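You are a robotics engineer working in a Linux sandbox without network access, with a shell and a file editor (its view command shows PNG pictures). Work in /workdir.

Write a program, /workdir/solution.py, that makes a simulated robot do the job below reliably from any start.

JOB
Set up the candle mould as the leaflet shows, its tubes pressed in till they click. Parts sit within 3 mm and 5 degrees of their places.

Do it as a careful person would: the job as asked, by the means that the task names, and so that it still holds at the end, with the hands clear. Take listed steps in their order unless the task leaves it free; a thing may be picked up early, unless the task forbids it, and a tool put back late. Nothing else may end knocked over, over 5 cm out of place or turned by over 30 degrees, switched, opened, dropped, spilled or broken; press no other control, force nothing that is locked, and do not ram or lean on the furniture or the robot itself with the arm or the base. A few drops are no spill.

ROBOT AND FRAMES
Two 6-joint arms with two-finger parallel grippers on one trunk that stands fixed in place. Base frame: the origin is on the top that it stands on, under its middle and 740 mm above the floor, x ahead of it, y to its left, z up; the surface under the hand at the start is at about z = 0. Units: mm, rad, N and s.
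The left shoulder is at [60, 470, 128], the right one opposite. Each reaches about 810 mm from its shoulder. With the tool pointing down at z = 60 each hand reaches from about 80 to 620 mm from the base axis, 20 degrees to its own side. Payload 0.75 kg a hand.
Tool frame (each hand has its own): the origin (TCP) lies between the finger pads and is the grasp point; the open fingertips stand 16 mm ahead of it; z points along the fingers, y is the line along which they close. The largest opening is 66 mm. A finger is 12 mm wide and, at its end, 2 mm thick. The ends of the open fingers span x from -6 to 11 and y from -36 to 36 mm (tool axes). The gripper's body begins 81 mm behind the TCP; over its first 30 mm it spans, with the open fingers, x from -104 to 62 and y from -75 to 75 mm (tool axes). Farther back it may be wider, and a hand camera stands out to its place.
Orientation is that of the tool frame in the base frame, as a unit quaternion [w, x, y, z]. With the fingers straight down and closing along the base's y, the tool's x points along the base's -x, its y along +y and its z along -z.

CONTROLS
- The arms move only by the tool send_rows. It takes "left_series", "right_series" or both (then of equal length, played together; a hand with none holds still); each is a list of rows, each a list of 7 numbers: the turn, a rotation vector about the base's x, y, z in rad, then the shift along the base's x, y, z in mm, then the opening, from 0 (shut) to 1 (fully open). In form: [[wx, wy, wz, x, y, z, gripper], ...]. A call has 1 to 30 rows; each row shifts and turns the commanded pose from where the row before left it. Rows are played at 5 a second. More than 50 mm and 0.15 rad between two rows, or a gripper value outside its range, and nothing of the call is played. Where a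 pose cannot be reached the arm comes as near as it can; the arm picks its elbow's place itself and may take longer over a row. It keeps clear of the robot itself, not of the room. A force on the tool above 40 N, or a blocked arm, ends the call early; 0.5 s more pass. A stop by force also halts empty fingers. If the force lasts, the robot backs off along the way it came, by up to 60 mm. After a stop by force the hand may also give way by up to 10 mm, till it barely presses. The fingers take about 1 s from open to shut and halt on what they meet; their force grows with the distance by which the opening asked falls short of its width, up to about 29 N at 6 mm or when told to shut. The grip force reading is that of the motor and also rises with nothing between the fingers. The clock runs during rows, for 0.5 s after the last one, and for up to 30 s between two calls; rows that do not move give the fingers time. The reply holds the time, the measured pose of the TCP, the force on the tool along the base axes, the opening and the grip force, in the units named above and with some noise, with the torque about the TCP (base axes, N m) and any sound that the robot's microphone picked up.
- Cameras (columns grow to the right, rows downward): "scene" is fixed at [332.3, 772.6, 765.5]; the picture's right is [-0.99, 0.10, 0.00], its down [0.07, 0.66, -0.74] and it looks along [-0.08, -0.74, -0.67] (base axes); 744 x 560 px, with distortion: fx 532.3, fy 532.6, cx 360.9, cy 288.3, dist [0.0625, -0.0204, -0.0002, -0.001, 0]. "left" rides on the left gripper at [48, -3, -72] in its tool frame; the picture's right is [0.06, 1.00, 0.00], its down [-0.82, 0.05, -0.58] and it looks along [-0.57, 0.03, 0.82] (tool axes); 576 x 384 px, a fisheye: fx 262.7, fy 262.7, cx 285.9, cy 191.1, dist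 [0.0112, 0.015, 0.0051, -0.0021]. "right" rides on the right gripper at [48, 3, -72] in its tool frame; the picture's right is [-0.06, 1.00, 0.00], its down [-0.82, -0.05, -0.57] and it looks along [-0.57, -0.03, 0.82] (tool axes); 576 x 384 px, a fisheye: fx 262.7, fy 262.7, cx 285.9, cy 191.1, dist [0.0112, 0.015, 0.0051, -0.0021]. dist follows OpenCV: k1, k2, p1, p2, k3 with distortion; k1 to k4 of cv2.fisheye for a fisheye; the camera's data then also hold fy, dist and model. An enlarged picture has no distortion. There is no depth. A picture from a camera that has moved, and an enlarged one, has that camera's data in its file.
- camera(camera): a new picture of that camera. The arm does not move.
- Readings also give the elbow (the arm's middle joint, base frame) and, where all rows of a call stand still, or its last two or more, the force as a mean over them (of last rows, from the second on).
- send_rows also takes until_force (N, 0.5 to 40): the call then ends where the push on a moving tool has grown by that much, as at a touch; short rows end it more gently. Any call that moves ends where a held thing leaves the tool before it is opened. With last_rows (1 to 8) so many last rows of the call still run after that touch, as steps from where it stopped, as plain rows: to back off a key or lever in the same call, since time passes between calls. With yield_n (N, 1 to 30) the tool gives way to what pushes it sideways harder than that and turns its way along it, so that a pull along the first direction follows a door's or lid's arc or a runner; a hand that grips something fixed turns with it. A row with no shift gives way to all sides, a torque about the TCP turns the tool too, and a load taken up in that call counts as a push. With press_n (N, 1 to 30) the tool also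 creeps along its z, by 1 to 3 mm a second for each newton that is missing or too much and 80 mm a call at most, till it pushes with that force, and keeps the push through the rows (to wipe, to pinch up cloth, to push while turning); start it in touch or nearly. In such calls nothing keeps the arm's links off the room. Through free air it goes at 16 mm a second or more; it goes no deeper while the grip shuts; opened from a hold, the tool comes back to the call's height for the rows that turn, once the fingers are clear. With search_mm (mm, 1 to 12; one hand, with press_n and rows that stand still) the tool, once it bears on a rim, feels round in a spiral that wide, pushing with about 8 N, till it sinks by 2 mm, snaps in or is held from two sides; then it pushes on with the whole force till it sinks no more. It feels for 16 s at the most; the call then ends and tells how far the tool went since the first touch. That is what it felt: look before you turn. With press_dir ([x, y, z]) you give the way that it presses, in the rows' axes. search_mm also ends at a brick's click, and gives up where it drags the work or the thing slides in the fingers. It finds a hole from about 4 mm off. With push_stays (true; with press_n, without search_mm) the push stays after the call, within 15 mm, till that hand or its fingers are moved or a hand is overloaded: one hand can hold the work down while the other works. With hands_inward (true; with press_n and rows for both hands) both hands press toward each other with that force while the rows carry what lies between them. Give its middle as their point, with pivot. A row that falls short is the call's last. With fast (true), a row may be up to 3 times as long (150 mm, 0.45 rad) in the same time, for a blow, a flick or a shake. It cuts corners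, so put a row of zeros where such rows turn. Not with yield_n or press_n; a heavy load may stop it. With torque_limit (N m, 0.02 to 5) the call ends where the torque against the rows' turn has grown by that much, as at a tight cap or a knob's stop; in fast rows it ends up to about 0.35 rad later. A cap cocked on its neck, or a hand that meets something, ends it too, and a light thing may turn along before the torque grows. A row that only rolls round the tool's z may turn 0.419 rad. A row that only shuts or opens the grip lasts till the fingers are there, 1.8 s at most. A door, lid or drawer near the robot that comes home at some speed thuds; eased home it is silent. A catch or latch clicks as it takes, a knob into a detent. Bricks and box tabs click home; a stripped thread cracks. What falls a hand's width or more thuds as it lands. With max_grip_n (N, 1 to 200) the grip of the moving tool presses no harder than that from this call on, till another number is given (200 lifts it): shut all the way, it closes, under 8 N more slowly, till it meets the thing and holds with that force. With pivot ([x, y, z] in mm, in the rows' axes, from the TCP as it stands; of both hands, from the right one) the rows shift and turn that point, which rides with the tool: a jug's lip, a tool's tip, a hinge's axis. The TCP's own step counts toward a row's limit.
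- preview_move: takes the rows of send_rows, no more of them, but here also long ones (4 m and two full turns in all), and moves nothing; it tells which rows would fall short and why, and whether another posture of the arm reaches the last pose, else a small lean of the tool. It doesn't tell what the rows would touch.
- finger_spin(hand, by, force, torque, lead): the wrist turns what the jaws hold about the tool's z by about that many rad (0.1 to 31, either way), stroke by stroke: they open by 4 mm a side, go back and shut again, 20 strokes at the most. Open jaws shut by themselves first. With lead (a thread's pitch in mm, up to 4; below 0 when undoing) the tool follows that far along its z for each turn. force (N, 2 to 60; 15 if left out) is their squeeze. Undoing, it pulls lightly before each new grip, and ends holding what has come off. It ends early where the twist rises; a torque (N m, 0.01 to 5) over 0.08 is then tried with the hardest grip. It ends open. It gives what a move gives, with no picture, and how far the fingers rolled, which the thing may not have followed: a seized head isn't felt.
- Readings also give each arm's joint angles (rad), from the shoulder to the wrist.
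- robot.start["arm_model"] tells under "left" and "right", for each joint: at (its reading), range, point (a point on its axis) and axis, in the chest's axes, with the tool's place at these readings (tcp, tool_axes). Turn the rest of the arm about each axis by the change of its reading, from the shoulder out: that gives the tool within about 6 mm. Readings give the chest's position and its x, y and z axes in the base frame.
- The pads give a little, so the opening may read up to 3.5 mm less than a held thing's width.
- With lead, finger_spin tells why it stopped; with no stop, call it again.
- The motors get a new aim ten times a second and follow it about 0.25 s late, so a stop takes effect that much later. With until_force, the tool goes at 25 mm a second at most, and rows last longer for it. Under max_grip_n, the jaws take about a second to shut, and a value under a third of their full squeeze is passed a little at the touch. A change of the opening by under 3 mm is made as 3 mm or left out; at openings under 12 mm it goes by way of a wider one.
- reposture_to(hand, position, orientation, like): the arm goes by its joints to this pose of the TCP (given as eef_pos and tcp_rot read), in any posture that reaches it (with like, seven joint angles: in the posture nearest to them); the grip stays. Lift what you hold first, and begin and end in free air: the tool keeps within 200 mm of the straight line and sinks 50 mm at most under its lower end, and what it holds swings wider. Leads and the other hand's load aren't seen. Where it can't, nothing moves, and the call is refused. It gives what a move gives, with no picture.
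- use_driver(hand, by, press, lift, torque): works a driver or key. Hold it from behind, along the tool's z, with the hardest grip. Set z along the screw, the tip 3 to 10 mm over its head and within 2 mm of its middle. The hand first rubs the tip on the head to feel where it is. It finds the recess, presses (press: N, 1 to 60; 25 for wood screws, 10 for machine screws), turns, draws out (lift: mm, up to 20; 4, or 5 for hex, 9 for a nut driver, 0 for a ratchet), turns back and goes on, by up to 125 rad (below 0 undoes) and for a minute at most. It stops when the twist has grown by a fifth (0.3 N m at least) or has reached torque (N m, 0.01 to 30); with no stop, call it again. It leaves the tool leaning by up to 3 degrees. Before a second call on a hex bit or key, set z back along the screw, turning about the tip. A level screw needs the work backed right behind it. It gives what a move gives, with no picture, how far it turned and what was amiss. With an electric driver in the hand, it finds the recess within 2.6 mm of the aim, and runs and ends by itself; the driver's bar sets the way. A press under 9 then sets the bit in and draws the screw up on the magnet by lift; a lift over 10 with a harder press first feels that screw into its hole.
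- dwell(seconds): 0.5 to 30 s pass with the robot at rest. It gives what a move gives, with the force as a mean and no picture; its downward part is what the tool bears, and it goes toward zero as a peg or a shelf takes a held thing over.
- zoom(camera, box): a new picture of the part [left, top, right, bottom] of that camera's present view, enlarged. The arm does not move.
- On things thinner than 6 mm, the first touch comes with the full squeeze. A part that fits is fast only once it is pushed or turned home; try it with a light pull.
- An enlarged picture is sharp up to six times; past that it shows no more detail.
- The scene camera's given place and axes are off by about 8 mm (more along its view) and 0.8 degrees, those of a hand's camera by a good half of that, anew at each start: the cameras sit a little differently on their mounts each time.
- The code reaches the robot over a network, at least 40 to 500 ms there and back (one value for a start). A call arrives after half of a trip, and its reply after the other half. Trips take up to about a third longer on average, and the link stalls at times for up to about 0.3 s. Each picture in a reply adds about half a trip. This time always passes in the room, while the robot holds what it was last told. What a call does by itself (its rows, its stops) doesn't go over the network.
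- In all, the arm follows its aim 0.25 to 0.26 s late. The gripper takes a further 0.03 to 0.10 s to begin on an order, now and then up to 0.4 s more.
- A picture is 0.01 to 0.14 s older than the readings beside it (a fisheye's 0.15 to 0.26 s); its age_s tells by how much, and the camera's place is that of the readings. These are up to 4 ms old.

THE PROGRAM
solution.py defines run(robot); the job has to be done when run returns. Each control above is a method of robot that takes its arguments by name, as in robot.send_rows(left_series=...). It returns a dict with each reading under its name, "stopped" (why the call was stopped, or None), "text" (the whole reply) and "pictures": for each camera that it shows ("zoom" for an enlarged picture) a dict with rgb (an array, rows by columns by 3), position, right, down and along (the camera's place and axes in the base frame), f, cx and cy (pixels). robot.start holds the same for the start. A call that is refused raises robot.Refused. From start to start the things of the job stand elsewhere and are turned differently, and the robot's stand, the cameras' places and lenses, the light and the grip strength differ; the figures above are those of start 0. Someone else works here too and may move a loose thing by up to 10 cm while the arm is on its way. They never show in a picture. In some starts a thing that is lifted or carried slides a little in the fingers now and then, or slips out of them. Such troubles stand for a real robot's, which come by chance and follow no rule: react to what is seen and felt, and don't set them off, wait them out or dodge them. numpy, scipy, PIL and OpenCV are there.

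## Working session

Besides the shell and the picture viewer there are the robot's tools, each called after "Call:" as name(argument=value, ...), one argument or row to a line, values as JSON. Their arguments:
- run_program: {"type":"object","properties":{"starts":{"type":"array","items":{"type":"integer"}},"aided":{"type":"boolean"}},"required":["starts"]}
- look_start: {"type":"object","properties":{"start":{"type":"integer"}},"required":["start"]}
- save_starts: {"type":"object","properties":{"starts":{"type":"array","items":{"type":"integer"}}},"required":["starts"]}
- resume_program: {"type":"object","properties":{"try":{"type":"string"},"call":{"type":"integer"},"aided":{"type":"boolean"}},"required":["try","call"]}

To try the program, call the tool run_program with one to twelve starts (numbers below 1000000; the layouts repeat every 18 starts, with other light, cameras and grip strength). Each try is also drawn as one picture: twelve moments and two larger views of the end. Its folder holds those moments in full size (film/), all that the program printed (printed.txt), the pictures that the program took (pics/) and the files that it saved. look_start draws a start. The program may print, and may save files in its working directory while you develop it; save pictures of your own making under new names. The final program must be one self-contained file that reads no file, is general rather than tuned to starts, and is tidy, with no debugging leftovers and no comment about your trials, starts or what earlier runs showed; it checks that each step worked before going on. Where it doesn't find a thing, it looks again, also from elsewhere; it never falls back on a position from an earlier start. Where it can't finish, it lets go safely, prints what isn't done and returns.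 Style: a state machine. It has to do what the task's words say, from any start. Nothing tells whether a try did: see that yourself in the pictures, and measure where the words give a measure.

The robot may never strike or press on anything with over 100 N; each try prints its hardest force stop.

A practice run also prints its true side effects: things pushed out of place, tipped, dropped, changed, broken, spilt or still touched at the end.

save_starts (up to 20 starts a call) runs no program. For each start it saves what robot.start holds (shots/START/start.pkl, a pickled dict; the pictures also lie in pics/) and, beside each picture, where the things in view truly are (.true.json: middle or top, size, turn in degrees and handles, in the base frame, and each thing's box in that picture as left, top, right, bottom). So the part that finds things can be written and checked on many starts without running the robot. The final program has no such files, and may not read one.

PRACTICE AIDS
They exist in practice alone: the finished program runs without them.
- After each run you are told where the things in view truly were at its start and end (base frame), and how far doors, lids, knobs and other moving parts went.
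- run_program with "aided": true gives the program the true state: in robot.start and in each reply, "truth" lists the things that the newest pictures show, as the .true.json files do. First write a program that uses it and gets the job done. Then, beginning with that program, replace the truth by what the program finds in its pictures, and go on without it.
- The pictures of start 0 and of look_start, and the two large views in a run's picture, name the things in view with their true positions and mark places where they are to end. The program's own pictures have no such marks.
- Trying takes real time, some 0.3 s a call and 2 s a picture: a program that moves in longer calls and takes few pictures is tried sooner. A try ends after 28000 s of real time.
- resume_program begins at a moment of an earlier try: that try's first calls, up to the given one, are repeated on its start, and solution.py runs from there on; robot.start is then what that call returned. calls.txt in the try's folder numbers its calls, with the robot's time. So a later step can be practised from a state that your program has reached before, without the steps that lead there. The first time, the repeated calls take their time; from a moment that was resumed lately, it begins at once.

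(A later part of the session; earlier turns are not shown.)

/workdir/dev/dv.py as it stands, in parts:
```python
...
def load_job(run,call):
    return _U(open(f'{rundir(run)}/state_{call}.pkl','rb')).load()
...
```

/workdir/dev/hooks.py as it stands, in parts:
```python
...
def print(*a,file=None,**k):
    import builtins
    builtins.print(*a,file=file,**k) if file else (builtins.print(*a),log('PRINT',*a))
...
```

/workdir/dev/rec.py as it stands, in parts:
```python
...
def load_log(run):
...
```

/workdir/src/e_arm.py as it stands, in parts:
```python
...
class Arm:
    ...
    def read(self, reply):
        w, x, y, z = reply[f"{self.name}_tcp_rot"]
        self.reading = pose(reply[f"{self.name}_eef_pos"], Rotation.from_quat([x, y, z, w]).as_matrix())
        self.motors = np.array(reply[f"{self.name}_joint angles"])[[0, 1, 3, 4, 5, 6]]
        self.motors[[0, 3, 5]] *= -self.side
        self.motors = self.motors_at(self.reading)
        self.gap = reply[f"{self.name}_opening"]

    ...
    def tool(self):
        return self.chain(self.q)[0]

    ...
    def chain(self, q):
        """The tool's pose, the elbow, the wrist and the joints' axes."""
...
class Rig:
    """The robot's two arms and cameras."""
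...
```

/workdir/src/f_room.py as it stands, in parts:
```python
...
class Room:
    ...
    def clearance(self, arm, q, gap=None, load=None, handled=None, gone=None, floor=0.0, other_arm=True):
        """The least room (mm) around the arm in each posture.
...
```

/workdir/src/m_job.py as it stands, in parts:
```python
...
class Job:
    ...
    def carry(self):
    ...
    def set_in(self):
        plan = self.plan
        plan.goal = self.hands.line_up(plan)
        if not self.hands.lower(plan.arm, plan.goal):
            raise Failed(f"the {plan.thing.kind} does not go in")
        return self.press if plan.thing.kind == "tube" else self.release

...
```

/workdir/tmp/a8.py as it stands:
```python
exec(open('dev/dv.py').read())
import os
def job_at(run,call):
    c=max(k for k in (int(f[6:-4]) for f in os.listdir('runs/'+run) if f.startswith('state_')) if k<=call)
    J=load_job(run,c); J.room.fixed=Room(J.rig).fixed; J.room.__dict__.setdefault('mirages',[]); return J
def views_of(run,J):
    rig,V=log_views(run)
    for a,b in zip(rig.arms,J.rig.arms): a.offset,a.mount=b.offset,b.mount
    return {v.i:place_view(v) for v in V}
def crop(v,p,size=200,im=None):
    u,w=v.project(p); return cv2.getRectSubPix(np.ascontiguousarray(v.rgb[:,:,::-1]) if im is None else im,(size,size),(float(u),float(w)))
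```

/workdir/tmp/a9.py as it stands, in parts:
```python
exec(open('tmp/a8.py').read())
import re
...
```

View /workdir/tmp/m1.png

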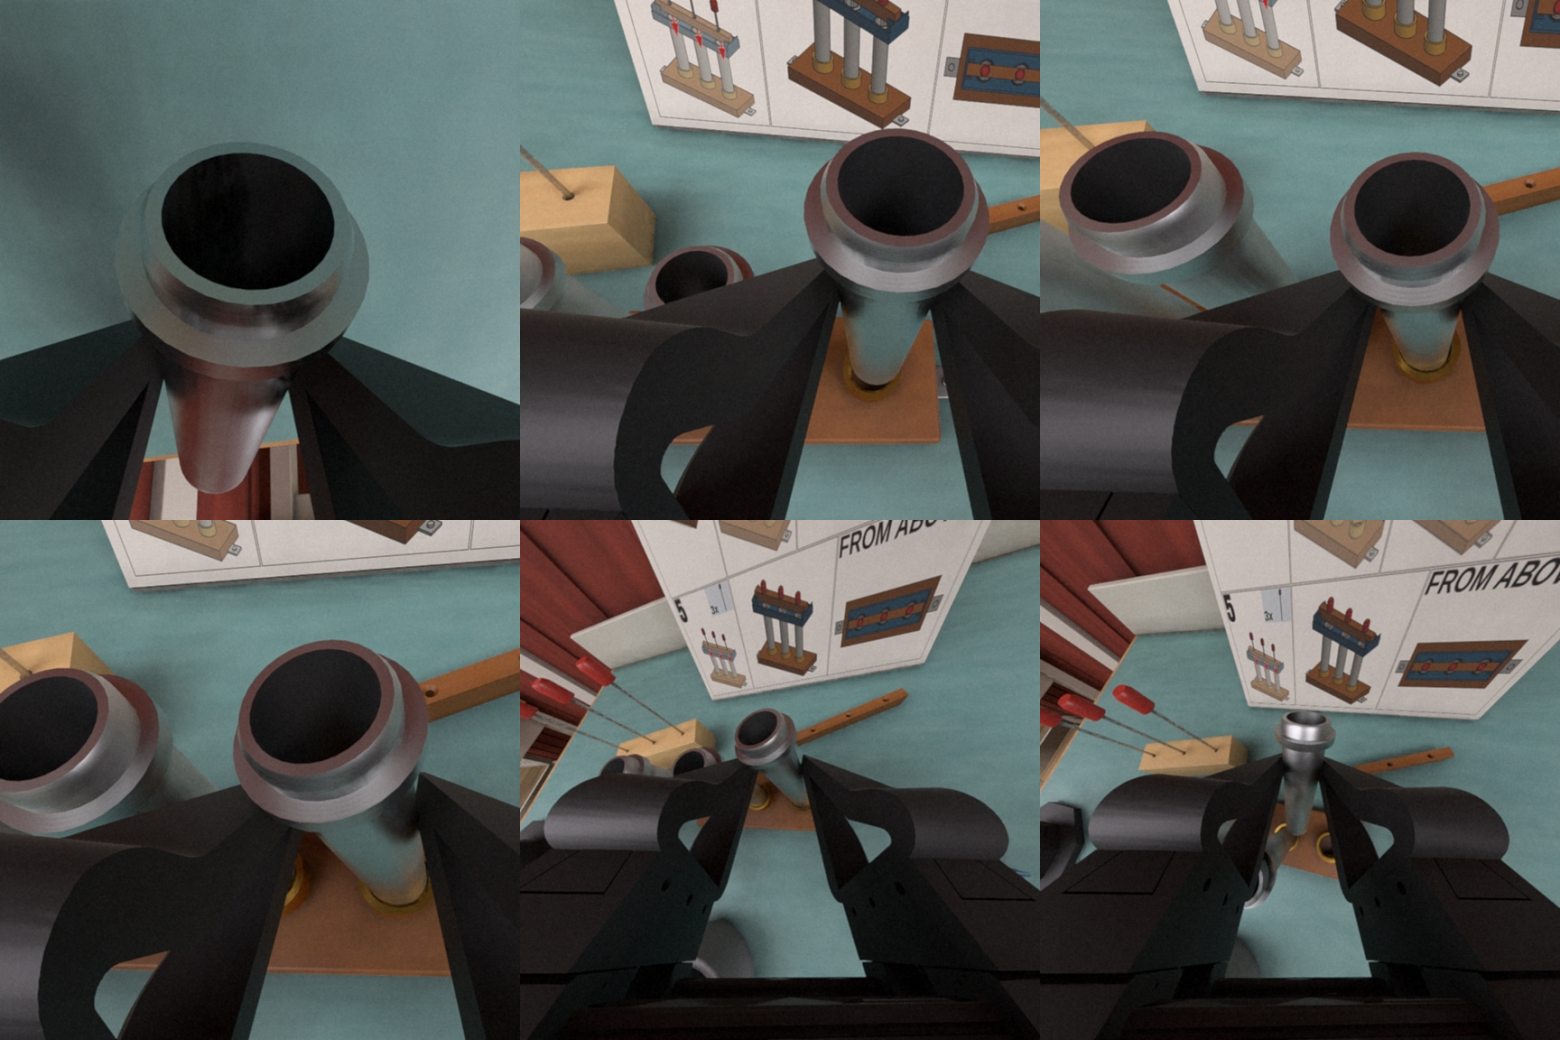

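```bash
cd /workdir; cat src/c_parts.py | sed -n 1,152p
```

```text
# ------------------------------------------------------------------ the mould and its surroundings

SLOTS = (-60.0, 0.0, 60.0)      # sockets and holes, along the x of the base, pan, bar and blocks
SOCKET_FLOOR, SOCKET_RIM = 20.0, 35.7
TUBE_LENGTH, FLANGE_TOP = 120.0, 114.0
SADDLE_FLOOR, SADDLE_TOP = 14.8, 24.5
BAR_HEIGHT = 17.7
PIN_SHAFT, PIN_LENGTH = 130.0, 148.0
PIN_BLOCK_TOP, PIN_IN_BLOCK = 50.0, 5.5
ROUND = ("tube", "pin")


def both(a):
    return -a, a


def base_shape():
    shape = Shape().box(both(104.7), both(42.1), (0, 18.2), edges="top")
    shape.rectangle(*both(104.9), *both(41.9), 1.1)
    shape.box(both(125), both(10), (0, 4), edges="")
    for x in SLOTS:
        shape.cylinder(x, 17.9, (SOCKET_FLOOR, SOCKET_RIM), bore=13.15)
        shape.circle(x, 14.7, SOCKET_RIM).circle(x, 13.15, SOCKET_RIM - 1.9)
    return shape


def tube_shape():
    shape = Shape(2.5).cylinder(0, 12.95, (1.6, 110), edges="foot sides").cylinder(0, 16.45, (110, FLANGE_TOP))
    shape.cylinder(0, 13, (FLANGE_TOP, TUBE_LENGTH - 1), bore=10, edges="")
    return shape.circle(0, 11.96, TUBE_LENGTH).circle(0, 10.05, TUBE_LENGTH)


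def pan_shape():
    shape = Shape(2.5).box(both(94.6), both(26.55), (0, 1.2), [(x, 0, 13.7) for x in SLOTS], "foot")
    shape.box(both(94.6), both(26.55), (0.8, 4.8), [(x, 0, 15) for x in SLOTS], "")
    for x in SLOTS:
        shape.circle(x, 13.7, 1).circle(x, 15, 4.8)
    for k in (-1, 1):
        shape.box(both(93.6), (24.1 * k, 26.55 * k), (0, 15.7), edges="top")
        shape.box((91.15 * k, 94.7 * k), both(24), (0, 22.5), edges="")
        shape.box((79.6 * k, 91.15 * k), both(13.1), (3, SADDLE_FLOOR), edges="")
        for x, y, z in ((79.6, 8.4, SADDLE_FLOOR), (91.15, 24, 22.5), (94.7, 24, SADDLE_TOP)):
            shape.line((x * k, -y, z), (x * k, y, z))
        for j in (-1, 1):
            shape.box((79.6 * k, 91.15 * k), (8.45 * j, 13.1 * j), (3, 22.5), edges="")
            for y, z in ((8.45, 22.5), (10.5, SADDLE_TOP), (13.05, SADDLE_TOP)):
                shape.line((79.6 * k, y * j, z), (91.15 * k, y * j, z))
    return shape


def bar_shape():
    shape = Shape(2.5).box(both(90.5), both(8.05), (0, BAR_HEIGHT), [(x, 0, 4.4) for x in SLOTS])
    shape.box(both(90), both(7.5), (2.1, BAR_HEIGHT - 2.1), [(x, 0, 2.4) for x in SLOTS], "")
    for x in SLOTS:
        for radius, z in ((4.4, 0), (2.4, 2.1), (2.4, BAR_HEIGHT - 2.1), (4.4, BAR_HEIGHT)):
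            shape.circle(x, radius, z)
    return shape


def pin_shape():
    shape = Shape(2.0).cylinder(0, 1.9, (2.5, PIN_SHAFT), edges="foot sides")
    shape.cylinder(0, 7.8, (PIN_SHAFT, PIN_LENGTH - 3), edges="sides")
    return shape.circle(0, 7.8, PIN_SHAFT, 48).circle(0, 5.9, PIN_LENGTH, 36)


def block_shape(length, height, hole):
    shape = Shape().box(both(length / 2), both(25), (0, height))
    for x in SLOTS:
        shape.circle(x, hole, height)
    return shape


def leaflet_shape():
    side = ((-96.5, 0), (56.5, 265), (96.5, 0))
    shape = Shape(8).hull([(x, y, z) for x in both(210) for y, z in side])
    return shape.line(*[(x, *side[k]) for x, k in ((-210, 0), (210, 0), (210, 1), (-210, 1), (-210, 0))])


def finger_shape(gap):
    """Both fingers in the tool's axes, with the edges that the hand's own camera sees."""
    shape = Shape(1.0)
    sections = ((15.5, -1.5, 8.3, 0, 1.6), (-12, -11.6, 13.7, 2.7, 14), (-30, -18.2, 21, 4.5, 23),
                (-48, -25, 28, 6.3, 26), (-72, -18, 20, 7, 26))
    for k in (-1, 1):
        def at(x, y, z):
            return x, k * (gap / 2 + y), z
        shape.line(at(8.32, -0.06, 15.5), at(-1.55, -0.06, 15.5), at(-16.39, 4.06, -25))
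        shape.line(at(8.32, 1.58, 15.5), at(13.67, 13.94, -12))
        shape.hull([at(x, y, z) for z, x0, x1, y0, y1 in sections for x in (x0, x1) for y in (y0, y1)])
    return shape.box((-20, 20), both(75), (-96, -72), edges="")


def hand_balls(gap):
    """Balls (x, y, z, radius) that fill the gripper, in the tool's axes; the bulky parts padded."""
    finger = [(x, y, z, r) for z, xs, y, r in (
        (14.7, (-0.8, 7.5), 0.9, 0.9), (8, (-2.3, 7.6), 2.8, 2.2), (0, (-3.6, 7.6), 5, 3.7),
        (-10, (-5.5, 8), 7.8, 5.5), (-22, (-8, 10), 11.5, 8), (-38, (-13, 1, 16), 14.5, 12),
        (-58, (-10, 10), 15, 14)) for x in xs]
    body = [(x, y, -84, 18) for x in (-8, 8) for y in range(-63, 64, 21)]
    body += [(30, 0, -80, 13), (48, 0, -79, 18), (-15, 0, -112, 35), (-50, 0, -120, 22),
             (-88, 8, -112, 32), (-88, -8, -112, 32)]
    return np.array([(x, k * (gap / 2 + y), z, r) for k in (-1, 1) for x, y, z, r in finger] + body)


def ball_row(a, b, radius, count):
    return np.c_[np.linspace(a, b, count), np.full(count, radius)]


SHAPES = {"base": base_shape(), "tube": tube_shape(), "pan": pan_shape(), "bar": bar_shape(),
          "pin": pin_shape(), "tube block": block_shape(180, 22, 14),
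          "pin block": block_shape(170, PIN_BLOCK_TOP, 3.3), "leaflet": leaflet_shape()}
SHAPES["stand"] = SHAPES["base"].joined(*[(SHAPES["tube"], (x, 0, SOCKET_FLOOR)) for x in SLOTS])
PART_BALLS = {
    "tube": np.vstack([ball_row((0, 0, 10), (0, 0, 95), 14, 7), [(0, 0, 108, 18)]]),
    "pan": np.vstack([ball_row((-84, y, 12), (84, y, 12), 15, 9) for y in both(14)]),
    "bar": ball_row((-83, 0, 9), (83, 0, 9), 11, 13),
    "pin": np.vstack([ball_row((0, 0, 3), (0, 0, 125), 5, 14), [(0, 0, 139, 11)]])}
# How each thing can lie on the table, seen from a frame under its middle with x along it.
LYING_TUBE = pose((-60, 0, 12.95), spin(1, 88.2 * DEG))
RESTS = {kind: [np.eye(4)] for kind in SHAPES}
RESTS["tube"] = [LYING_TUBE, flat_pose(0, 0, np.pi) @ LYING_TUBE]
RESTS["pin"] = [pose((-74, 0, 1.9), spin(1, 87.4 * DEG))]
RESTS["pan"].append(pose(Z * SADDLE_TOP, spin(0, np.pi)))
RESTS["bar"].append(pose((0, BAR_HEIGHT / 2, 8.05), spin(0, np.pi / 2)))
MAST = Shape().cylinder(0, 50, (0, 46), edges="").cylinder(0, 38, (0, 90), edges="").hull(
    [(x + 24 * np.cos(a), 24 * np.sin(a), z) for x, z in ((3, 60), (-170, 600))
     for a in np.arange(8) * np.pi / 4])
ARM_FOOT = Shape().cylinder(0, 108, (0, 20), edges="").cylinder(0, 81, (0, 150), edges="").box(
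    (-190, 0), both(55), (0, 75), edges="")


@dataclass(eq=False)
class Thing:
    kind: str
    T: np.ndarray
    slot: float = None      # where along the base it has been set in; None while it is loose
    sure: bool = False      # has a close look told which way round it lies?
    pressed: int = 0        # of a tube: the number of the last press that should have sent it home

    @property
    def shape(self):
        return SHAPES[self.kind]

    @property
    def upright(self):
        return self.T[2, 2] > 0.9

    @property
    def middle(self):
        return apply(self.T, Z * {"tube": TUBE_LENGTH / 2, "pin": PIN_LENGTH - 9}.get(self.kind, BAR_HEIGHT / 2))
```

```bash
cd /workdir; cat src/i_plan.py; cat runs/028_start100/calls.txt | sed -n 198,218p
```

```text
# ------------------------------------------------------------------ choosing grasps

SEATS = {"tube": SOCKET_FLOOR, "pan": SOCKET_FLOOR + FLANGE_TOP, "bar": SOCKET_FLOOR + FLANGE_TOP + SADDLE_FLOOR}
SEATS["pin"] = SEATS["bar"] + BAR_HEIGHT - PIN_SHAFT
ENTRIES = {"tube": SOCKET_RIM - SOCKET_FLOOR, "pan": TUBE_LENGTH - FLANGE_TOP,     # how deep each goes in
           "bar": SADDLE_TOP - SADDLE_FLOOR, "pin": PIN_SHAFT}
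WIDTHS = {"tube": 25.9, "pan": 52.9, "bar": 16.1, "pin": 15.6}
LIFTS = {"tube": 40, "pan": 40, "bar": 40, "pin": PIN_BLOCK_TOP + 10}
HOVER = 45.0
DETOUR = 200.0      # the cost of having to lay a part down and take it anew
PADS, TIPS = np.array([3, 0, 5.5]), np.array([3.4, 0, 15.5])    # in the tool's axes


@dataclass
class Grasp:
    tool: np.ndarray    # the tool's pose in the part's axes
    cost: float


def side_grasp(height, dip, depth, cost):
    """Across a round part; with the part upright, the tool dips below level and has its camera on top."""
    turn = spin(1, (90 + dip) * DEG) @ spin(2, np.pi)
    return Grasp(pose(Z * height, turn) @ pose(Z * depth - TIPS), cost)


def top_grasp(along, height, lean, cost):
    """Across a long part from above; leaning raises the camera."""
    tip = (along, 0, height + 5 * abs(np.sin(lean * DEG)))
    return Grasp(pose(tip, spin(1, (180 + lean) * DEG)) @ pose(-TIPS), cost)


AWKWARD = 12.0      # the cost of a grasp that is used only where no better one has room
GRASPS = {
    "tube": [side_grasp(height, dip, 10, abs(height - 84) / 12 + abs(dip - 27) / 7)
             for height in (60, 72, 84, 93) for dip in (5, 13, 20, 27, 35, 43)]
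    + [side_grasp(height, dip, 10, AWKWARD + abs(height - 60) / 20)
       for height in (20, 45, 90) for dip in (-30, -12, 10, 35, 55)],
    "pin": [side_grasp(PIN_LENGTH - 9, dip, depth, cost + 6.5 - depth) for depth in (6.5, 4)
            for dip, cost in ((-40, AWKWARD), (-15, AWKWARD), (0, 6), (10, 3), (20, 1), (30, 0), (40, 1.5), (50, 10))],
    "pan": [top_grasp(along, 3.5, lean, abs(along) / 12 + abs(lean - 10) / 10 + AWKWARD * (abs(along) > 50))
            for along in (-65, -40, -20, 0, 20, 40, 65) for lean in (-25, -10, 0, 10, 20, 30)],
    "bar": [top_grasp(along, 4.0, lean, abs(along) / 12 + abs(lean - 10) / 10 + AWKWARD * (abs(along) > 50))
            for along in (-72, -50, -25, 0, 25, 50, 72) for lean in (-25, -10, 0, 10, 20, 30)]}
for long_part in ("pan", "bar"):     # one that has tumbled is taken off its middle, which is left to the other hand
    GRASPS[long_part] += [Grasp(inv(rest) @ top_grasp(along, 4.0, lean, 0).tool, AWKWARD + abs(abs(along) - 42) / 5)
                          for rest in RESTS[long_part][1:] for along in (-70, -42, -15, 15, 42, 70)
                          for lean in (-20, 0, 20)]
SHAFT_WIDTH = 3.8   # a fallen pin whose head is hemmed in is taken by its shaft
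SHAFT_GRASPS = [side_grasp(height, dip, 3, AWKWARD + abs(height - 85) / 12 + abs(dip) / 15)
                for height in (20, 42, 65, 85, 105, 120) for dip in (-45, -25, 0, 25, 45)]
RIM_GAP = 20.5      # fingers that are open this wide straddle the bar and bear on a tube's rim


def alike(kind):
    """The turns that leave a part looking the same."""
    return pose(turn=spin(2, np.arange(0, 360, 15 if kind in ROUND else 180) * DEG))


def release_gap(kind):
    return min(WIDTHS[kind] + 14, FULL_GAP)


def backed(tool, distance):
    return tool @ pose(-Z * distance)


def ease(q):
    """Grows as a posture nears the ends of the joints' ranges."""
    spare = np.minimum(q - JOINT_LOW, JOINT_HIGH - q)
    return (np.maximum(1 - spare / np.array([0.3, 0.2, 0.35, 0.2, 0.2, 0.2]), 0) ** 2).sum(-1) * 5


def crowding(room):
    """Grows as the room around the hand shrinks."""
    return np.where(room > 1.5, 40 / (np.clip(room, 1.5, 30) + 1), np.inf)


@dataclass
class Plan:
    cost: float
    arm: Arm
    thing: Thing
    grasp: np.ndarray       # the tool's pose in the thing's axes as it lies
    gap: float              # the opening with which the fingers come
    width: float            # of what they close on
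    goal: np.ndarray = None  # the pose that the thing is to get
    slot: float = None


class Planner:
    def __init__(self, room):
        self.room = room

    def seat(self, kind, slot):
        return self.room.one("base").T @ pose((slot, 0, SEATS[kind]))

    def track_costs(self, arm, tracks, gap, **things):
        """For runs of tool poses (..., step, 4, 4): how good each is; infinite if the arm can't follow it."""
        q = arm.solve(tracks)
        smooth = np.abs(np.diff(q, axis=-2)).max((-1, -2)) < 0.9
        q[~smooth] = np.nan
        room = self.room.clearance(arm, q, gap, other_arm=False, **things).min(-1)
        return np.where(smooth, crowding(room) + ease(np.nan_to_num(q)).max(-1), np.inf)

    def taking(self, arm, thing, grasps, width, floor=0.0):
        """For each grasp that has room, the best plan to take the thing with it."""
        tools = np.array([alike(thing.kind) @ grasp.tool for grasp in grasps])
        at = thing.T @ tools
        lift = LIFTS[thing.kind]
        tracks = np.stack([backed(at, HOVER), backed(at, HOVER / 2), at, shifted(at, Z * lift / 2),
                           shifted(at, Z * lift)], -3)
        gaps = np.unique(np.minimum(width + np.array([7, 12, 20]), FULL_GAP))
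        costs = np.array([self.track_costs(arm, tracks, gap, handled=thing, floor=floor) + 40 / (gap - width)
                          for gap in gaps])
        costs += 12 * np.abs(at[..., 2, 1])
        best = [np.unravel_index(costs[:, g].argmin(), costs[:, g].shape) for g in range(len(grasps))]
        return [Plan(costs[k, g, turn] + grasps[g].cost, arm, thing, tools[g, turn], gaps[k], width)
                for g, (k, turn) in enumerate(best) if np.isfinite(costs[k, g, turn])]

    def setting(self, arm, thing, grasps, goals, depth):
        """For each tool pose on a part: the least cost of setting it down at a goal, and the pose for that."""
        goals = (np.reshape(goals, (-1, 1, 4, 4)) @ alike(thing.kind)).reshape(-1, 4, 4)
        at = goals @ np.array(grasps)[:, None]
        tracks = np.stack([shifted(at, Z * (depth + 20)), shifted(at, Z * depth / 2), at,
                           backed(at, HOVER / 2), backed(at, HOVER)], -3)
        costs = self.track_costs(arm, tracks, release_gap(thing.kind), gone=thing)
        return costs.min(1), goals[costs.argmin(1)]

    def finished(self, plans, slots):
        """These ways to hold one part in one hand, each with every slot that it can be set into."""
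        found = []
        for slot in slots if plans else ():
            arm, thing = plans[0].arm, plans[0].thing
            seat = self.seat(thing.kind, slot)
            if self.room.is_free(thing, seat):
                costs, goals = self.setting(arm, thing, [p.grasp for p in plans], seat, ENTRIES[thing.kind])
                found += [replace(plan, cost=plan.cost + cost, goal=goal, slot=slot)
                          for plan, cost, goal in zip(plans, costs, goals) if np.isfinite(cost)]
        return found

    def plans(self, thing, slots):
        """Ways to take the thing and set it into one of the slots; at a high cost, to take it only."""
        found = []
        for arm in self.room.rig.arms:
            takes = self.taking(arm, thing, GRASPS[thing.kind], WIDTHS[thing.kind])
            found += self.finished(takes, slots)
            if thing.kind == "pin" and not thing.upright:
                takes += self.taking(arm, thing, SHAFT_GRASPS, SHAFT_WIDTH, floor=-2.5)
            found += [replace(plan, cost=plan.cost + DETOUR) for plan in takes]
        return found

    def hindrance(self, tube, slots):
        """The least cost of taking a loose tube when others have been set into these slots."""
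        standing = [Thing("tube", self.seat("tube", slot), slot) for slot in slots]
        self.room.things += standing
        handy = [grasp for grasp in GRASPS["tube"] if grasp.cost < AWKWARD]
        costs = [plan.cost for arm in self.room.rig.arms for plan in self.taking(arm, tube, handy, WIDTHS["tube"])]
        del self.room.things[-len(standing):]
        return min([DETOUR, *costs])

    def look_ahead(self, plans, things, slots):
        """Add to each plan how much it gets in the way of taking the other tubes."""
        for tube in things if len(slots) > 1 and things[0].kind == "tube" else ():
            if np.linalg.norm(tube.middle - self.room.one("base").middle) < 240:
                at_worst = self.hindrance(tube, slots)
                next_up = {slot: self.hindrance(tube, [slot]) for slot in slots}
                for plan in plans:
                    plan.cost += (plan.thing is not tube) * (at_worst + next_up.get(plan.slot, 0)) / 2

    def pressing(self, tube):
        """The best way to bring the fingertips onto a tube's rim, going by the pan if that is on."""
        guide = next((pan for pan in self.room.all("pan") if pan.slot is not None), tube)
        along, _, height = apply(inv(guide.T) @ tube.T, Z * TUBE_LENGTH)
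        rim = pose((min(SLOTS, key=lambda slot: abs(slot - along)), 0, height))
        plans = []
        for arm, lean in itertools.product(self.room.rig.arms, (0, -8, 8, -15, 15)):
            tools = rim @ alike(guide.kind) @ top_grasp(0, 0, lean, 0).tool
            tracks = np.stack([backed(guide.T @ tools, far) for far in (2 * HOVER, HOVER, 8)], -3)
            costs = self.track_costs(arm, tracks, RIM_GAP + 9, handled=guide) + abs(lean)
            costs += np.abs(np.nan_to_num(arm.solve(tracks[:, -1])) - arm.q).sum(1)
            plans.append(Plan(costs.min(), arm, guide, tools[costs.argmin()], RIM_GAP + 9, RIM_GAP))
        return min(plans, key=lambda plan: plan.cost)

    def handing_over(self, giver, slots):
        """A posture in which to hold the part out, and the other hand's plan for it; None if there is none."""
        thing, taker = giver.holding, self.room.rig.other(giver)
        gap = release_gap(thing.kind)
        plans = [Plan(grasp.cost, taker, thing, grasp.tool, gap, WIDTHS[thing.kind]) for grasp in GRASPS[thing.kind]]
        plans = [replace(plan, grasp=turn @ plan.grasp)
                 for plan in self.finished(plans, slots[:1]) for turn in alike(thing.kind)[::1 + (thing.kind in ROUND)]]
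        own, other = hand_balls(gap), hand_balls(gap + 10)
        for plan in plans:
            tools = giver.in_hand @ np.array([plan.grasp, backed(plan.grasp, HOVER)])
            between = ball_gaps(apply(tools, own[:, :3]), own[:, 3], other[:, :3], other[:, 3]).min()
            plan.cost += 3 * crowding(between - 6)
        plans = sorted((plan for plan in plans if np.isfinite(plan.cost)), key=lambda plan: plan.cost)
        places = self.room.random.uniform((220, -160, 240), (420, 160, 380), (4000, 3))
        poses = pose(places, Rotation.random(len(places), random_state=self.room.random).as_matrix())
        poses = poses[self.room.clearance(giver, giver.solve(poses @ inv(giver.in_hand)), load=giver.load,
                                          floor=SAFE_HEIGHT, other_arm=False) > 20]
        held_out, options = giver.solve(poses @ inv(giver.in_hand)), []
        for plan in plans[:16]:
            tracks = np.stack([backed(poses @ plan.grasp, far) for far in (2 * HOVER, HOVER, 0)], -3)
            costs = self.track_costs(taker, tracks, gap, gone=thing, floor=SAFE_HEIGHT) + ease(held_out)
            costs += plan.cost + 6 * tracks[:, 0, 2, 2] + 6 * np.abs(poses[:, 2, 0])
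            for k in np.argsort(costs)[:8]:
                (centres, radii), theirs = giver.balls(held_out[k]), taker.balls(taker.solve(tracks[k]), gap)
                if np.isfinite(costs[k]) and ball_gaps(centres[-14:], radii[-14:], *theirs).min() > 30:
                    options.append((costs[k], held_out[k], plan))
        return min(options, key=lambda option: option[0])[1:] if options else None

    def resting_place(self, arm, slots):
        """A free place on the table for the held part, if possible one from which it can be set in."""
        thing = arm.holding
        spots = np.array([(x, arm.side * y, 10) for x in range(150, 460, 30) for y in range(-90, 460, 30)], float)
        free = np.min([shape.distance(apply(inv(T), spots)) for shape, T in
                       self.room.fixed + self.room.scenery(thing)], 0)
        merit = np.minimum(free, 150) - 0.15 * np.linalg.norm(spots - (320, arm.side * 200, 10), axis=1)
        options = []
        for spot, rest in itertools.product(spots[np.argsort(-merit)[:12:3]], RESTS[thing.kind]):
            goals = [flat_pose(*spot[:2], yaw) @ rest for yaw in np.arange(0, 360, 30) * DEG]
            for goal in [goal for goal in goals if self.room.is_free(thing, goal, 12)]:
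                (cost,), (goal,) = self.setting(arm, thing, [inv(arm.in_hand)], goal, 20)
                options.append((cost, goal))
        options = sorted((option for option in options if np.isfinite(option[0])), key=lambda option: option[0])
        for _, goal in options[:16:2]:
            thing.T = goal
            if any(plan.slot is not None for plan in self.plans(thing, slots)):
                return goal
        return options[0][1] if options else None

    def place_below(self, arm):
        """The held part's pose when it has been lowered as far as there is room."""
        drops = np.outer(np.arange(0, 600, 3), -Z)
        room = self.room.clearance(arm, arm.solve(shifted(arm.tool, drops), False), load=arm.load)
        return shifted(arm.carried, drops[np.argmax(room < min(room[0], 0) - 2)])
198 464.8 s send_rows
199 465.1 s zoom
200 471.5 s send_rows
201 476.6 s send_rows
202 476.9 s zoom
203 479.8 s send_rows
204 481.4 s send_rows
205 483.2 s send_rows
206 485.1 s send_rows
207 486.9 s send_rows
208 487.3 s zoom
209 489.8 s send_rows
210 491.7 s send_rows
211 493.5 s send_rows
212 495.3 s send_rows
213 495.7 s zoom
214 499.0 s send_rows
215 501.5 s send_rows
216 501.8 s zoom
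217 502.6 s zoom
218 504.7 s zoom
```

View /workdir/runs/028_start100/film.png

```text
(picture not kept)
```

```bash
cd /workdir; cat >> tmp/a8.py <<'E'
class Replay:
    class Refused(Exception): pass
    def __init__(s,L,i): s.L,s.i=L,i
    def __getattr__(s,n):
        def f(**k):
            s.i+=1; nn,kk,r=s.L[s.i]; assert nn==n,(s.i,nn,n); return r
        return f
E
cat > tmp/b1.py <<'E'
exec(open('tmp/a8.py').read())
run='028_start100'; L=load_log(run); J=job_at(run,198); R=J.rig.robot=Replay(L,198); a=J.rig.arms[0]
np.set_printoptions(precision=1,suppress=True,linewidth=200)
_f=Rig.follow
def follow(self,arm,path,free=True):
    print('  goal',arm.chain(path[-1])[0][:3,3],'q*',path[-1]*1e3,'lagerr',arm.lag_error.T*1e3,arm.unsure,sep=' ')
    _f(self,arm,path,free)
    print(R.i,'at',arm.tool[:3,3],'q-q*',(arm.q-path[-1])*1e3,'aim-motors',(arm.aim-arm.motors)*1e3,'aimpos',arm.chain(arm.aim+arm.offset)[0][:3,3],'clear',J.room.clearance(arm,arm.q))
Rig.follow=follow
try:
    J.carry(); J.set_in()
except Exception as e: print(repr(e))
E
python tmp/b1.py
```

```text
  goal [ 203.5 -108.2  154.1] q* [-1605.8   950.1   572.4   961.4  1626.7  1589.6] lagerr [[ -7.6  13.7  -5.7  34.3 -22.5 -10.1]
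 [  0.6   0.2  -3.8  -1.9   2.8   2.6]] 0
201 at [ 196.5 -106.6  153.2] q-q* [ -21.   -81.6  183.1   43.3  -88.8 -109.8] aim-motors [  13.4   73.6 -198.4   -6.8   66.3   99.7] aimpos [ 203.1 -114.7  169.5] clear 26.936576729948587
  goal [ 203.3 -108.7  128.2] q* [-1606.4   952.7   654.6   960.8  1578.2  1518.6] lagerr [[ 11.1  32.2 -23.9  15.4  -3.7   6.9]
 [  0.1   0.8  -2.9  -2.1   3.1   4.9]] 0
203 at [ 203.8 -105.4  122.6] q-q* [ -3.2 -44.8 115.1  21.  -56.4 -69.5] aim-motors [  14.3   55.3 -148.6   -3.3   52.8   76.4] aimpos [ 211.6 -112.   135. ] clear 14.122035920213257
  goal [ 203.3 -108.7  125.2] q* [-1606.4   953.6   662.9   960.7  1573.   1511. ] lagerr [[ 13.   45.3 -36.8   4.3   9.4  19.4]
 [  0.9   1.8  -1.7   4.8   4.1   6.5]] 0
204 at [ 202.7 -107.4  111.8] q-q* [ -3.2 -19.   86.6  11.5 -48.9 -54.3] aim-motors [  16.2   42.5 -133.    -4.9   58.5   73.7] aimpos [ 211.5 -110.6  126.5] clear 14.7774477561919
  goal [ 203.3 -108.7  125.2] q* [-1606.4   953.6   662.9   960.7  1573.   1511. ] lagerr [[ 14.9  57.1 -49.3  -2.1  21.9  31.7]
 [  1.2   2.9  -0.5   6.4   5.3   7.8]] 0
205 at [ 201.4 -106.2  106. ] q-q* [ -3.9  -7.7  80.2   3.2 -39.6 -47.4] aim-motors [  18.7   43.  -139.    -3.    61.7   79.1] aimpos [ 211.8 -109.3  122.4] clear 14.792029993659519
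  goal [ 203.3 -108.7  125.2] q* [-1606.4   953.6   662.9   960.7  1573.   1511. ] lagerr [[ 17.1  61.6 -61.2  -3.9  33.8  43.6]
 [  1.5   3.5   0.9   6.7   6.6   8. ]] 0
206 at [ 201.4 -105.6  105.6] q-q* [ -5.3 -12.5  94.8  10.7 -45.  -53.1] aim-motors [  22.4   52.4 -165.6  -12.4   79.1   96.7] aimpos [ 212.9 -107.9  123. ] clear 14.346838019884373
  goal [ 203.3 -108.7  125.2] q* [-1606.4   953.6   662.9   960.7  1573.   1511. ] lagerr [[ 20.2  68.9 -72.9 -10.1  45.5  55.3]
 [  1.9   4.4   2.3   7.6   8.    8. ]] 0
207 at [ 200.5 -103.9  106. ] q-q* [ -4.3 -14.8  90.8  -3.6 -35.7 -44.8] aim-motors [  24.5   61.9 -173.3   -4.2   81.5  100.1] aimpos [ 213.9 -106.5  121.3] clear 13.35489624777765
  goal [ 203.5 -109.   125.7] q* [-1595.1  1049.9   447.6   916.7  1684.8  1694.4] lagerr [[ 22.8  77.7 -84.8  -7.9  57.5  67.3]
 [  2.3   5.4   3.7   7.3   8.    8. ]] 0
209 at [ 201.  -105.7  106.4] q-q* [ -2.2 -54.  163.6 -18.5 -74.9 -79.2] aim-motors [  25.   109.6 -258.    12.7  132.4  147. ] aimpos [ 214.7 -102.9  119.4] clear 14.644029297918568
  goal [ 203.5 -109.   125.7] q* [-1595.1  1049.9   447.6   916.7  1684.8  1694.4] lagerr [[  24.5   93.2 -100.4    6.5   73.    82.8]
 [   2.3    6.2    4.5    6.6    8.     8. ]] 0
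210 at [ 202.5 -103.4  106.6] q-q* [ -4.5 -43.1 155.1   5.2 -56.  -65.8] aim-motors [  28.9  114.2 -264.9    3.4  129.1  149.1] aimpos [ 216.9 -100.5  117. ] clear 12.298290353766287
  goal [ 203.5 -109.   125.7] q* [-1595.1  1049.9   447.6   916.7  1684.8  1694.4] lagerr [[  27.6  107.1 -114.2    3.4   86.9   96.6]
 [   2.6    7.1    5.4    5.1    8.     8. ]] 0
211 at [ 203.6 -102.8  106.3] q-q* [ -1.3 -45.1 156.8  -0.7 -56.5 -58.4] aim-motors [  28.9  130.  -280.5    6.2  143.3  155.6] aimpos [217.9 -98.4 112.5] clear 11.04688717153169
  goal [ 203.5 -109.   125.7] q* [-1595.1  1049.9   447.6   916.7  1684.8  1694.4] lagerr [[  28.5  120.6 -127.7    3.8  100.4  110.1]
 [   2.6    8.     6.5    5.     8.     8. ]] 0
212 at [ 204.5 -100.5  106.2] q-q* [ -1.7 -46.1 164.7   8.3 -49.8 -58.5] aim-motors [  30.1  144.5 -301.8   -2.4  150.2  169.1] aimpos [218.  -96.6 108.5] clear 8.747956235555282
Failed('the tube has shifted in the fingers')
```

```bash
cd /workdir; cat > tmp/b1.py <<'E'
exec(open('tmp/a8.py').read())
np.set_printoptions(precision=1,suppress=True,linewidth=200)
import sys
for run in sys.argv[1:]:
  print(run)
  for c in sorted(int(f[6:-4]) for f in os.listdir('runs/'+run) if f.startswith('state_')):
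    J=load_job(run,c); print(c,J.state_name.ljust(8),*[(a.lag_error[:,0]*1e3,a.unsure) for a in J.rig.arms])
E
python tmp/b1.py 028_start100 028_start97| sed 's/array//g' | head -70; grep -n "reposture" -r dev tmp/*.py bak | head
```

```text
028_start100
42 choose   (([-2.3, -8.9, 12.4, -1.8, -9.6, -5.4]), 0) (([-3.6, -2.8,  1.5, -2.4, -5. , -1.3]), 0)
50 take     (([ -1.6,  -4.6,   9.4,  -1. , -19.7,  -5.3]), 0) (([-0.7, -3. ,  5.9, -4.8, -8.9, -2.4]), 0)
64 carry    (([  4.2,  -1.6,  14.4, -12. , -23.9,   7. ]), 0) (([-0.7, -3. ,  5.9, -4.8, -8.9, -2.4]), 0)
67 set_in   (([  6.9,   4.3,  -3.1,   6.8,  -5.2, -11.7]), 0) (([-0.7, -3. ,  5.9, -4.8, -8.9, -2.4]), 0)
73 press    (([ 0. ,  5.8, -4.9,  0.6, -1. , -3.9]), 0) (([-0.7, -3. ,  5.9, -4.8, -8.9, -2.4]), 0)
76 release  (([ 0. ,  5.8, -4.9,  0.6, -1. , -3.9]), 0) (([-0.7, -3. ,  5.9, -4.8, -8.9, -2.4]), 0)
79 take     (([ 1.4,  7.3, -9.3, -8.1, -3.2,  0.1]), 0) (([-0.7, -3. ,  5.9, -4.8, -8.9, -2.4]), 0)
97 carry    (([  5.8,  12. ,   1.5, -31.3, -21.3,  29.7]), 0) (([-0.7, -3. ,  5.9, -4.8, -8.9, -2.4]), 0)
99 recover  (([  5.8,  12. ,   1.5, -31.3, -21.3,  29.7]), 2) (([-0.7, -3. ,  5.9, -4.8, -8.9, -2.4]), 0)
102 check    (([  5.8,  12. ,   1.5, -31.3, -21.3,  29.7]), 1) (([-0.7, -3. ,  5.9, -4.8, -8.9, -2.4]), 0)
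106 search   (([  5.8,  12. ,   1.5, -31.3, -21.3,  29.7]), 0) (([ -0.9,  -6.4,   7.7, -10.1,  -7.1,  -3. ]), 0)
110 choose   (([  7.8,  -3.1,   6.3, -12.5, -30.2,  23.4]), 0) (([ 0.3, -3.3,  1.7, -2.6, -4.8, -0.5]), 0)
112 take     (([ 12.7,  -3.1,   4.4,  -8.6, -32.2,  29. ]), 0) (([ 0.3, -3.3,  1.7, -2.6, -4.8, -0.5]), 0)
126 carry    (([ 36.7,  33.2, -26.9, -57.7,  35.7, 106.3]), 0) (([ 0.3, -3.3,  1.7, -2.6, -4.8, -0.5]), 0)
129 set_in   (([ 18.7,  24.2, -38.9, -40.4,  20.5,  89.3]), 0) (([ 0.3, -3.3,  1.7, -2.6, -4.8, -0.5]), 0)
152 press    (([ 11.7,  22.2, -44.5, -30.6,  12.9,  57.3]), 0) (([ 0.3, -3.3,  1.7, -2.6, -4.8, -0.5]), 0)
156 release  (([ 11.7,  22.2, -44.5, -30.6,  12.9,  57.3]), 0) (([ 0.3, -3.3,  1.7, -2.6, -4.8, -0.5]), 0)
159 take     (([ 14.1,  25.5, -42.3, -27.5,  11. ,  51. ]), 0) (([ 0.3, -3.3,  1.7, -2.6, -4.8, -0.5]), 0)
175 carry    (([ 43.6,  20.4,  -6. , -35. , -41.9,  83.4]), 0) (([ 0.3, -3.3,  1.7, -2.6, -4.8, -0.5]), 0)
176 put_down (([ 43.6,  20.4,  -6. , -35. , -41.9,  83.4]), 0) (([ 0.3, -3.3,  1.7, -2.6, -4.8, -0.5]), 0)
181 choose   (([ 12.2,   4.2,   4.6,  -6.7, -45.8,  53.1]), 0) (([ 0.3, -3.3,  1.7, -2.6, -4.8, -0.5]), 0)
184 take     (([ -5.1,  -1.9,   8. ,  -3.7, -54. ,  35.9]), 0) (([ 0.3, -3.3,  1.7, -2.6, -4.8, -0.5]), 0)
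198 carry    (([ -7.6,  13.7,  -5.7,  34.3, -22.5, -10.1]), 0) (([ 0.3, -3.3,  1.7, -2.6, -4.8, -0.5]), 0)
201 set_in   (([ 11.1,  32.2, -23.9,  15.4,  -3.7,   6.9]), 0) (([ 0.3, -3.3,  1.7, -2.6, -4.8, -0.5]), 0)
213 recover  (([  29.6,  134. , -141.2,   -1.2,  113.8,  123.6]), 0) (([ 0.3, -3.3,  1.7, -2.6, -4.8, -0.5]), 0)
214 recover  (([  29.6,  134. , -141.2,   -1.2,  113.8,  123.6]), 2) (([ 0.3, -3.3,  1.7, -2.6, -4.8, -0.5]), 0)
215 carry    (([  29.6,  134. , -141.2,   -1.2,  113.8,  123.6]), 2) (([ 0.3, -3.3,  1.7, -2.6, -4.8, -0.5]), 0)
219 carry    (([  29.6,  134. , -141.2,   -1.2,  113.8,  123.6]), 2) (([ 0.3, -3.3,  1.7, -2.6, -4.8, -0.5]), 0)
222 put_down (([  29.6,  134. , -141.2,   -1.2,  113.8,  123.6]), 2) (([ 0.3, -3.3,  1.7, -2.6, -4.8, -0.5]), 0)
223 carry    (([  29.6,  134. , -141.2,   -1.2,  113.8,  123.6]), 2) (([ 0.3, -3.3,  1.7, -2.6, -4.8, -0.5]), 0)
224 put_down (([  29.6,  134. , -141.2,   -1.2,  113.8,  123.6]), 2) (([ 0.3, -3.3,  1.7, -2.6, -4.8, -0.5]), 0)
225 carry    (([  29.6,  134. , -141.2,   -1.2,  113.8,  123.6]), 2) (([ 0.3, -3.3,  1.7, -2.6, -4.8, -0.5]), 0)
226 put_down (([  29.6,  134. , -141.2,   -1.2,  113.8,  123.6]), 2) (([ 0.3, -3.3,  1.7, -2.6, -4.8, -0.5]), 0)
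227 carry    (([  29.6,  134. , -141.2,   -1.2,  113.8,  123.6]), 2) (([ 0.3, -3.3,  1.7, -2.6, -4.8, -0.5]), 0)
228 put_down (([  29.6,  134. , -141.2,   -1.2,  113.8,  123.6]), 2) (([ 0.3, -3.3,  1.7, -2.6, -4.8, -0.5]), 0)
229 carry    (([  29.6,  134. , -141.2,   -1.2,  113.8,  123.6]), 2) (([ 0.3, -3.3,  1.7, -2.6, -4.8, -0.5]), 0)
230 put_down (([  29.6,  134. , -141.2,   -1.2,  113.8,  123.6]), 2) (([ 0.3, -3.3,  1.7, -2.6, -4.8, -0.5]), 0)
231 carry    (([  29.6,  134. , -141.2,   -1.2,  113.8,  123.6]), 2) (([ 0.3, -3.3,  1.7, -2.6, -4.8, -0.5]), 0)
232 put_down (([  29.6,  134. , -141.2,   -1.2,  113.8,  123.6]), 2) (([ 0.3, -3.3,  1.7, -2.6, -4.8, -0.5]), 0)
237 check    (([  29.6,  134. , -141.2,   -1.2,  113.8,  123.6]), 1) (([ 0.3, -3.3,  1.7, -2.6, -4.8, -0.5]), 0)
241 press_down (([  29.6,  134. , -141.2,   -1.2,  113.8,  123.6]), 0) (([  2.5,  -5.8,  -0. , -10.7,  -6.3,  -0.7]), 0)
259 choose   (([  29.6,  134. , -141.2,   -1.2,  113.8,  123.6]), 0) (([ 0.2, -5. ,  3.9, -6.2, -9.2, -5.4]), 0)
263 take     (([  23.1,  116. , -126.2,  -18.5,  126.8,  109.1]), 0) (([ 11.6,  -5.6,   7.7,  -5.6, -16.9,   7.5]), 0)
279 carry    (([ -26.5,   -4.3, -111.8,  137.3,  -28.4,  -43.8]), 0) (([ 11.6,  -5.6,   7.7,  -5.6, -16.9,   7.5]), 0)
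282 carry    (([ -26.5,   -4.3, -111.8,  137.3,  -28.4,  -43.8]), 2) (([ 11.6,  -5.6,   7.7,  -5.6, -16.9,   7.5]), 0)
284 put_down (([ -26.5,   -4.3, -111.8,  137.3,  -28.4,  -43.8]), 2) (([ 11.6,  -5.6,   7.7,  -5.6, -16.9,   7.5]), 0)
286 recover  (([ -26.5,   -4.3, -111.8,  137.3,  -28.4,  -43.8]), 2) (([ 11.6,  -5.6,   7.7,  -5.6, -16.9,   7.5]), 0)
028_start97
45 choose   (([-4.3, -6.1,  8.1,  9.5, -8.2, -4.8]), 0) (([ 4.3,  1.4, -9.7, -6.9,  0.7, 11.1]), 0)
52 take     (([-7.4, -1.1,  2.2,  4.5, -5.8,  3.1]), 0) (([ 4.4,  0.4, -6.1, -2.7, -1. , 13.6]), 0)
65 carry    (([ 0.6,  1.1,  0.2, -4.6, -1.8,  4.2]), 0) (([ 4.4,  0.4, -6.1, -2.7, -1. , 13.6]), 0)
68 set_in   (([-2.6,  2.9, -8.9, -4. ,  0.3, -1.9]), 0) (([ 4.4,  0.4, -6.1, -2.7, -1. , 13.6]), 0)
73 press    (([-2.3,  1.7, -8. , -3.3, -0.6, -2. ]), 0) (([ 4.4,  0.4, -6.1, -2.7, -1. , 13.6]), 0)
77 release  (([-2.3,  1.7, -8. , -3.3, -0.6, -2. ]), 0) (([ 4.4,  0.4, -6.1, -2.7, -1. , 13.6]), 0)
80 take     (([-2.3, -2.5, -0.7, -1.9, -2.4, -0.2]), 0) (([ 4.4,  0.4, -6.1, -2.7, -1. , 13.6]), 0)
95 carry    (([-2. ,  3.9, -0. , -2.9, -4.7,  1.6]), 0) (([ 4.4,  0.4, -6.1, -2.7, -1. , 13.6]), 0)
98 set_in   (([ 3.3,  4.2, -5.4,  0.1,  5.4,  2.1]), 0) (([ 4.4,  0.4, -6.1, -2.7, -1. , 13.6]), 0)
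106 press    (([-3.7,  0.5, -3.4, -0.9, -3.3,  0.9]), 0) (([ 4.4,  0.4, -6.1, -2.7, -1. , 13.6]), 0)
110 release  (([-3.7,  0.5, -3.4, -0.9, -3.3,  0.9]), 0) (([ 4.4,  0.4, -6.1, -2.7, -1. , 13.6]), 0)
113 take     (([-2.5,  2.3, -0.4, -4.9, -1.9,  4.8]), 0) (([ 4.4,  0.4, -6.1, -2.7, -1. , 13.6]), 0)
127 carry    (([ 3.3, 12.7, -3.3,  4.2, -9.2, -1.4]), 0) (([ 4.4,  0.4, -6.1, -2.7, -1. , 13.6]), 0)
129 set_in   (([ 0.2,  3.1, -3.4, -4.3, -1.8,  3.4]), 0) (([ 4.4,  0.4, -6.1, -2.7, -1. , 13.6]), 0)
135 press    (([-1.5,  2.2, -4.3, -8.1, -3.8,  5.3]), 0) (([ 4.4,  0.4, -6.1, -2.7, -1. , 13.6]), 0)
139 release  (([-1.5,  2.2, -4.3, -8.1, -3.8,  5.3]), 0) (([ 4.4,  0.4, -6.1, -2.7, -1. , 13.6]), 0)
142 choose   (([-4.2,  5. , -5.6, -7.5, -4.8,  2.2]), 0) (([ 4.4,  0.4, -6.1, -2.7, -1. , 13.6]), 0)
145 take     (([ -6.4,  -7.1,  11.8,   4. , -13. ,  -4.6]), 0) (([ 6.3,  4.1, -5.8,  2.2,  3.6,  8.8]), 0)
156 carry    (([ -6.4,  -7.1,  11.8,   4. , -13. ,  -4.6]), 0) (([-1.9,  1.4, -7.1,  2.7,  3.5,  7. ]), 0)
159 set_in   (([ -6.4,  -7.1,  11.8,   4. , -13. ,  -4.6]), 0) (([-0.1, -3.8, -9.5,  4.9,  2. , 11.1]), 0)
178 release  (([ -6.4,  -7.1,  11.8,   4. , -13. ,  -4.6]), 0) (([ -0.1,  -5.8, -11.3,   0.4,   7.8,   6.9]), 0)
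dev/e1.py:9:            r=R.reposture_to(hand=h,position=[float(x) for x in p],orientation=R2q(M),like=[float(x) for x in q])
tmp/k3.py:8:        if n=='reposture_to' and k['hand']==h:
```

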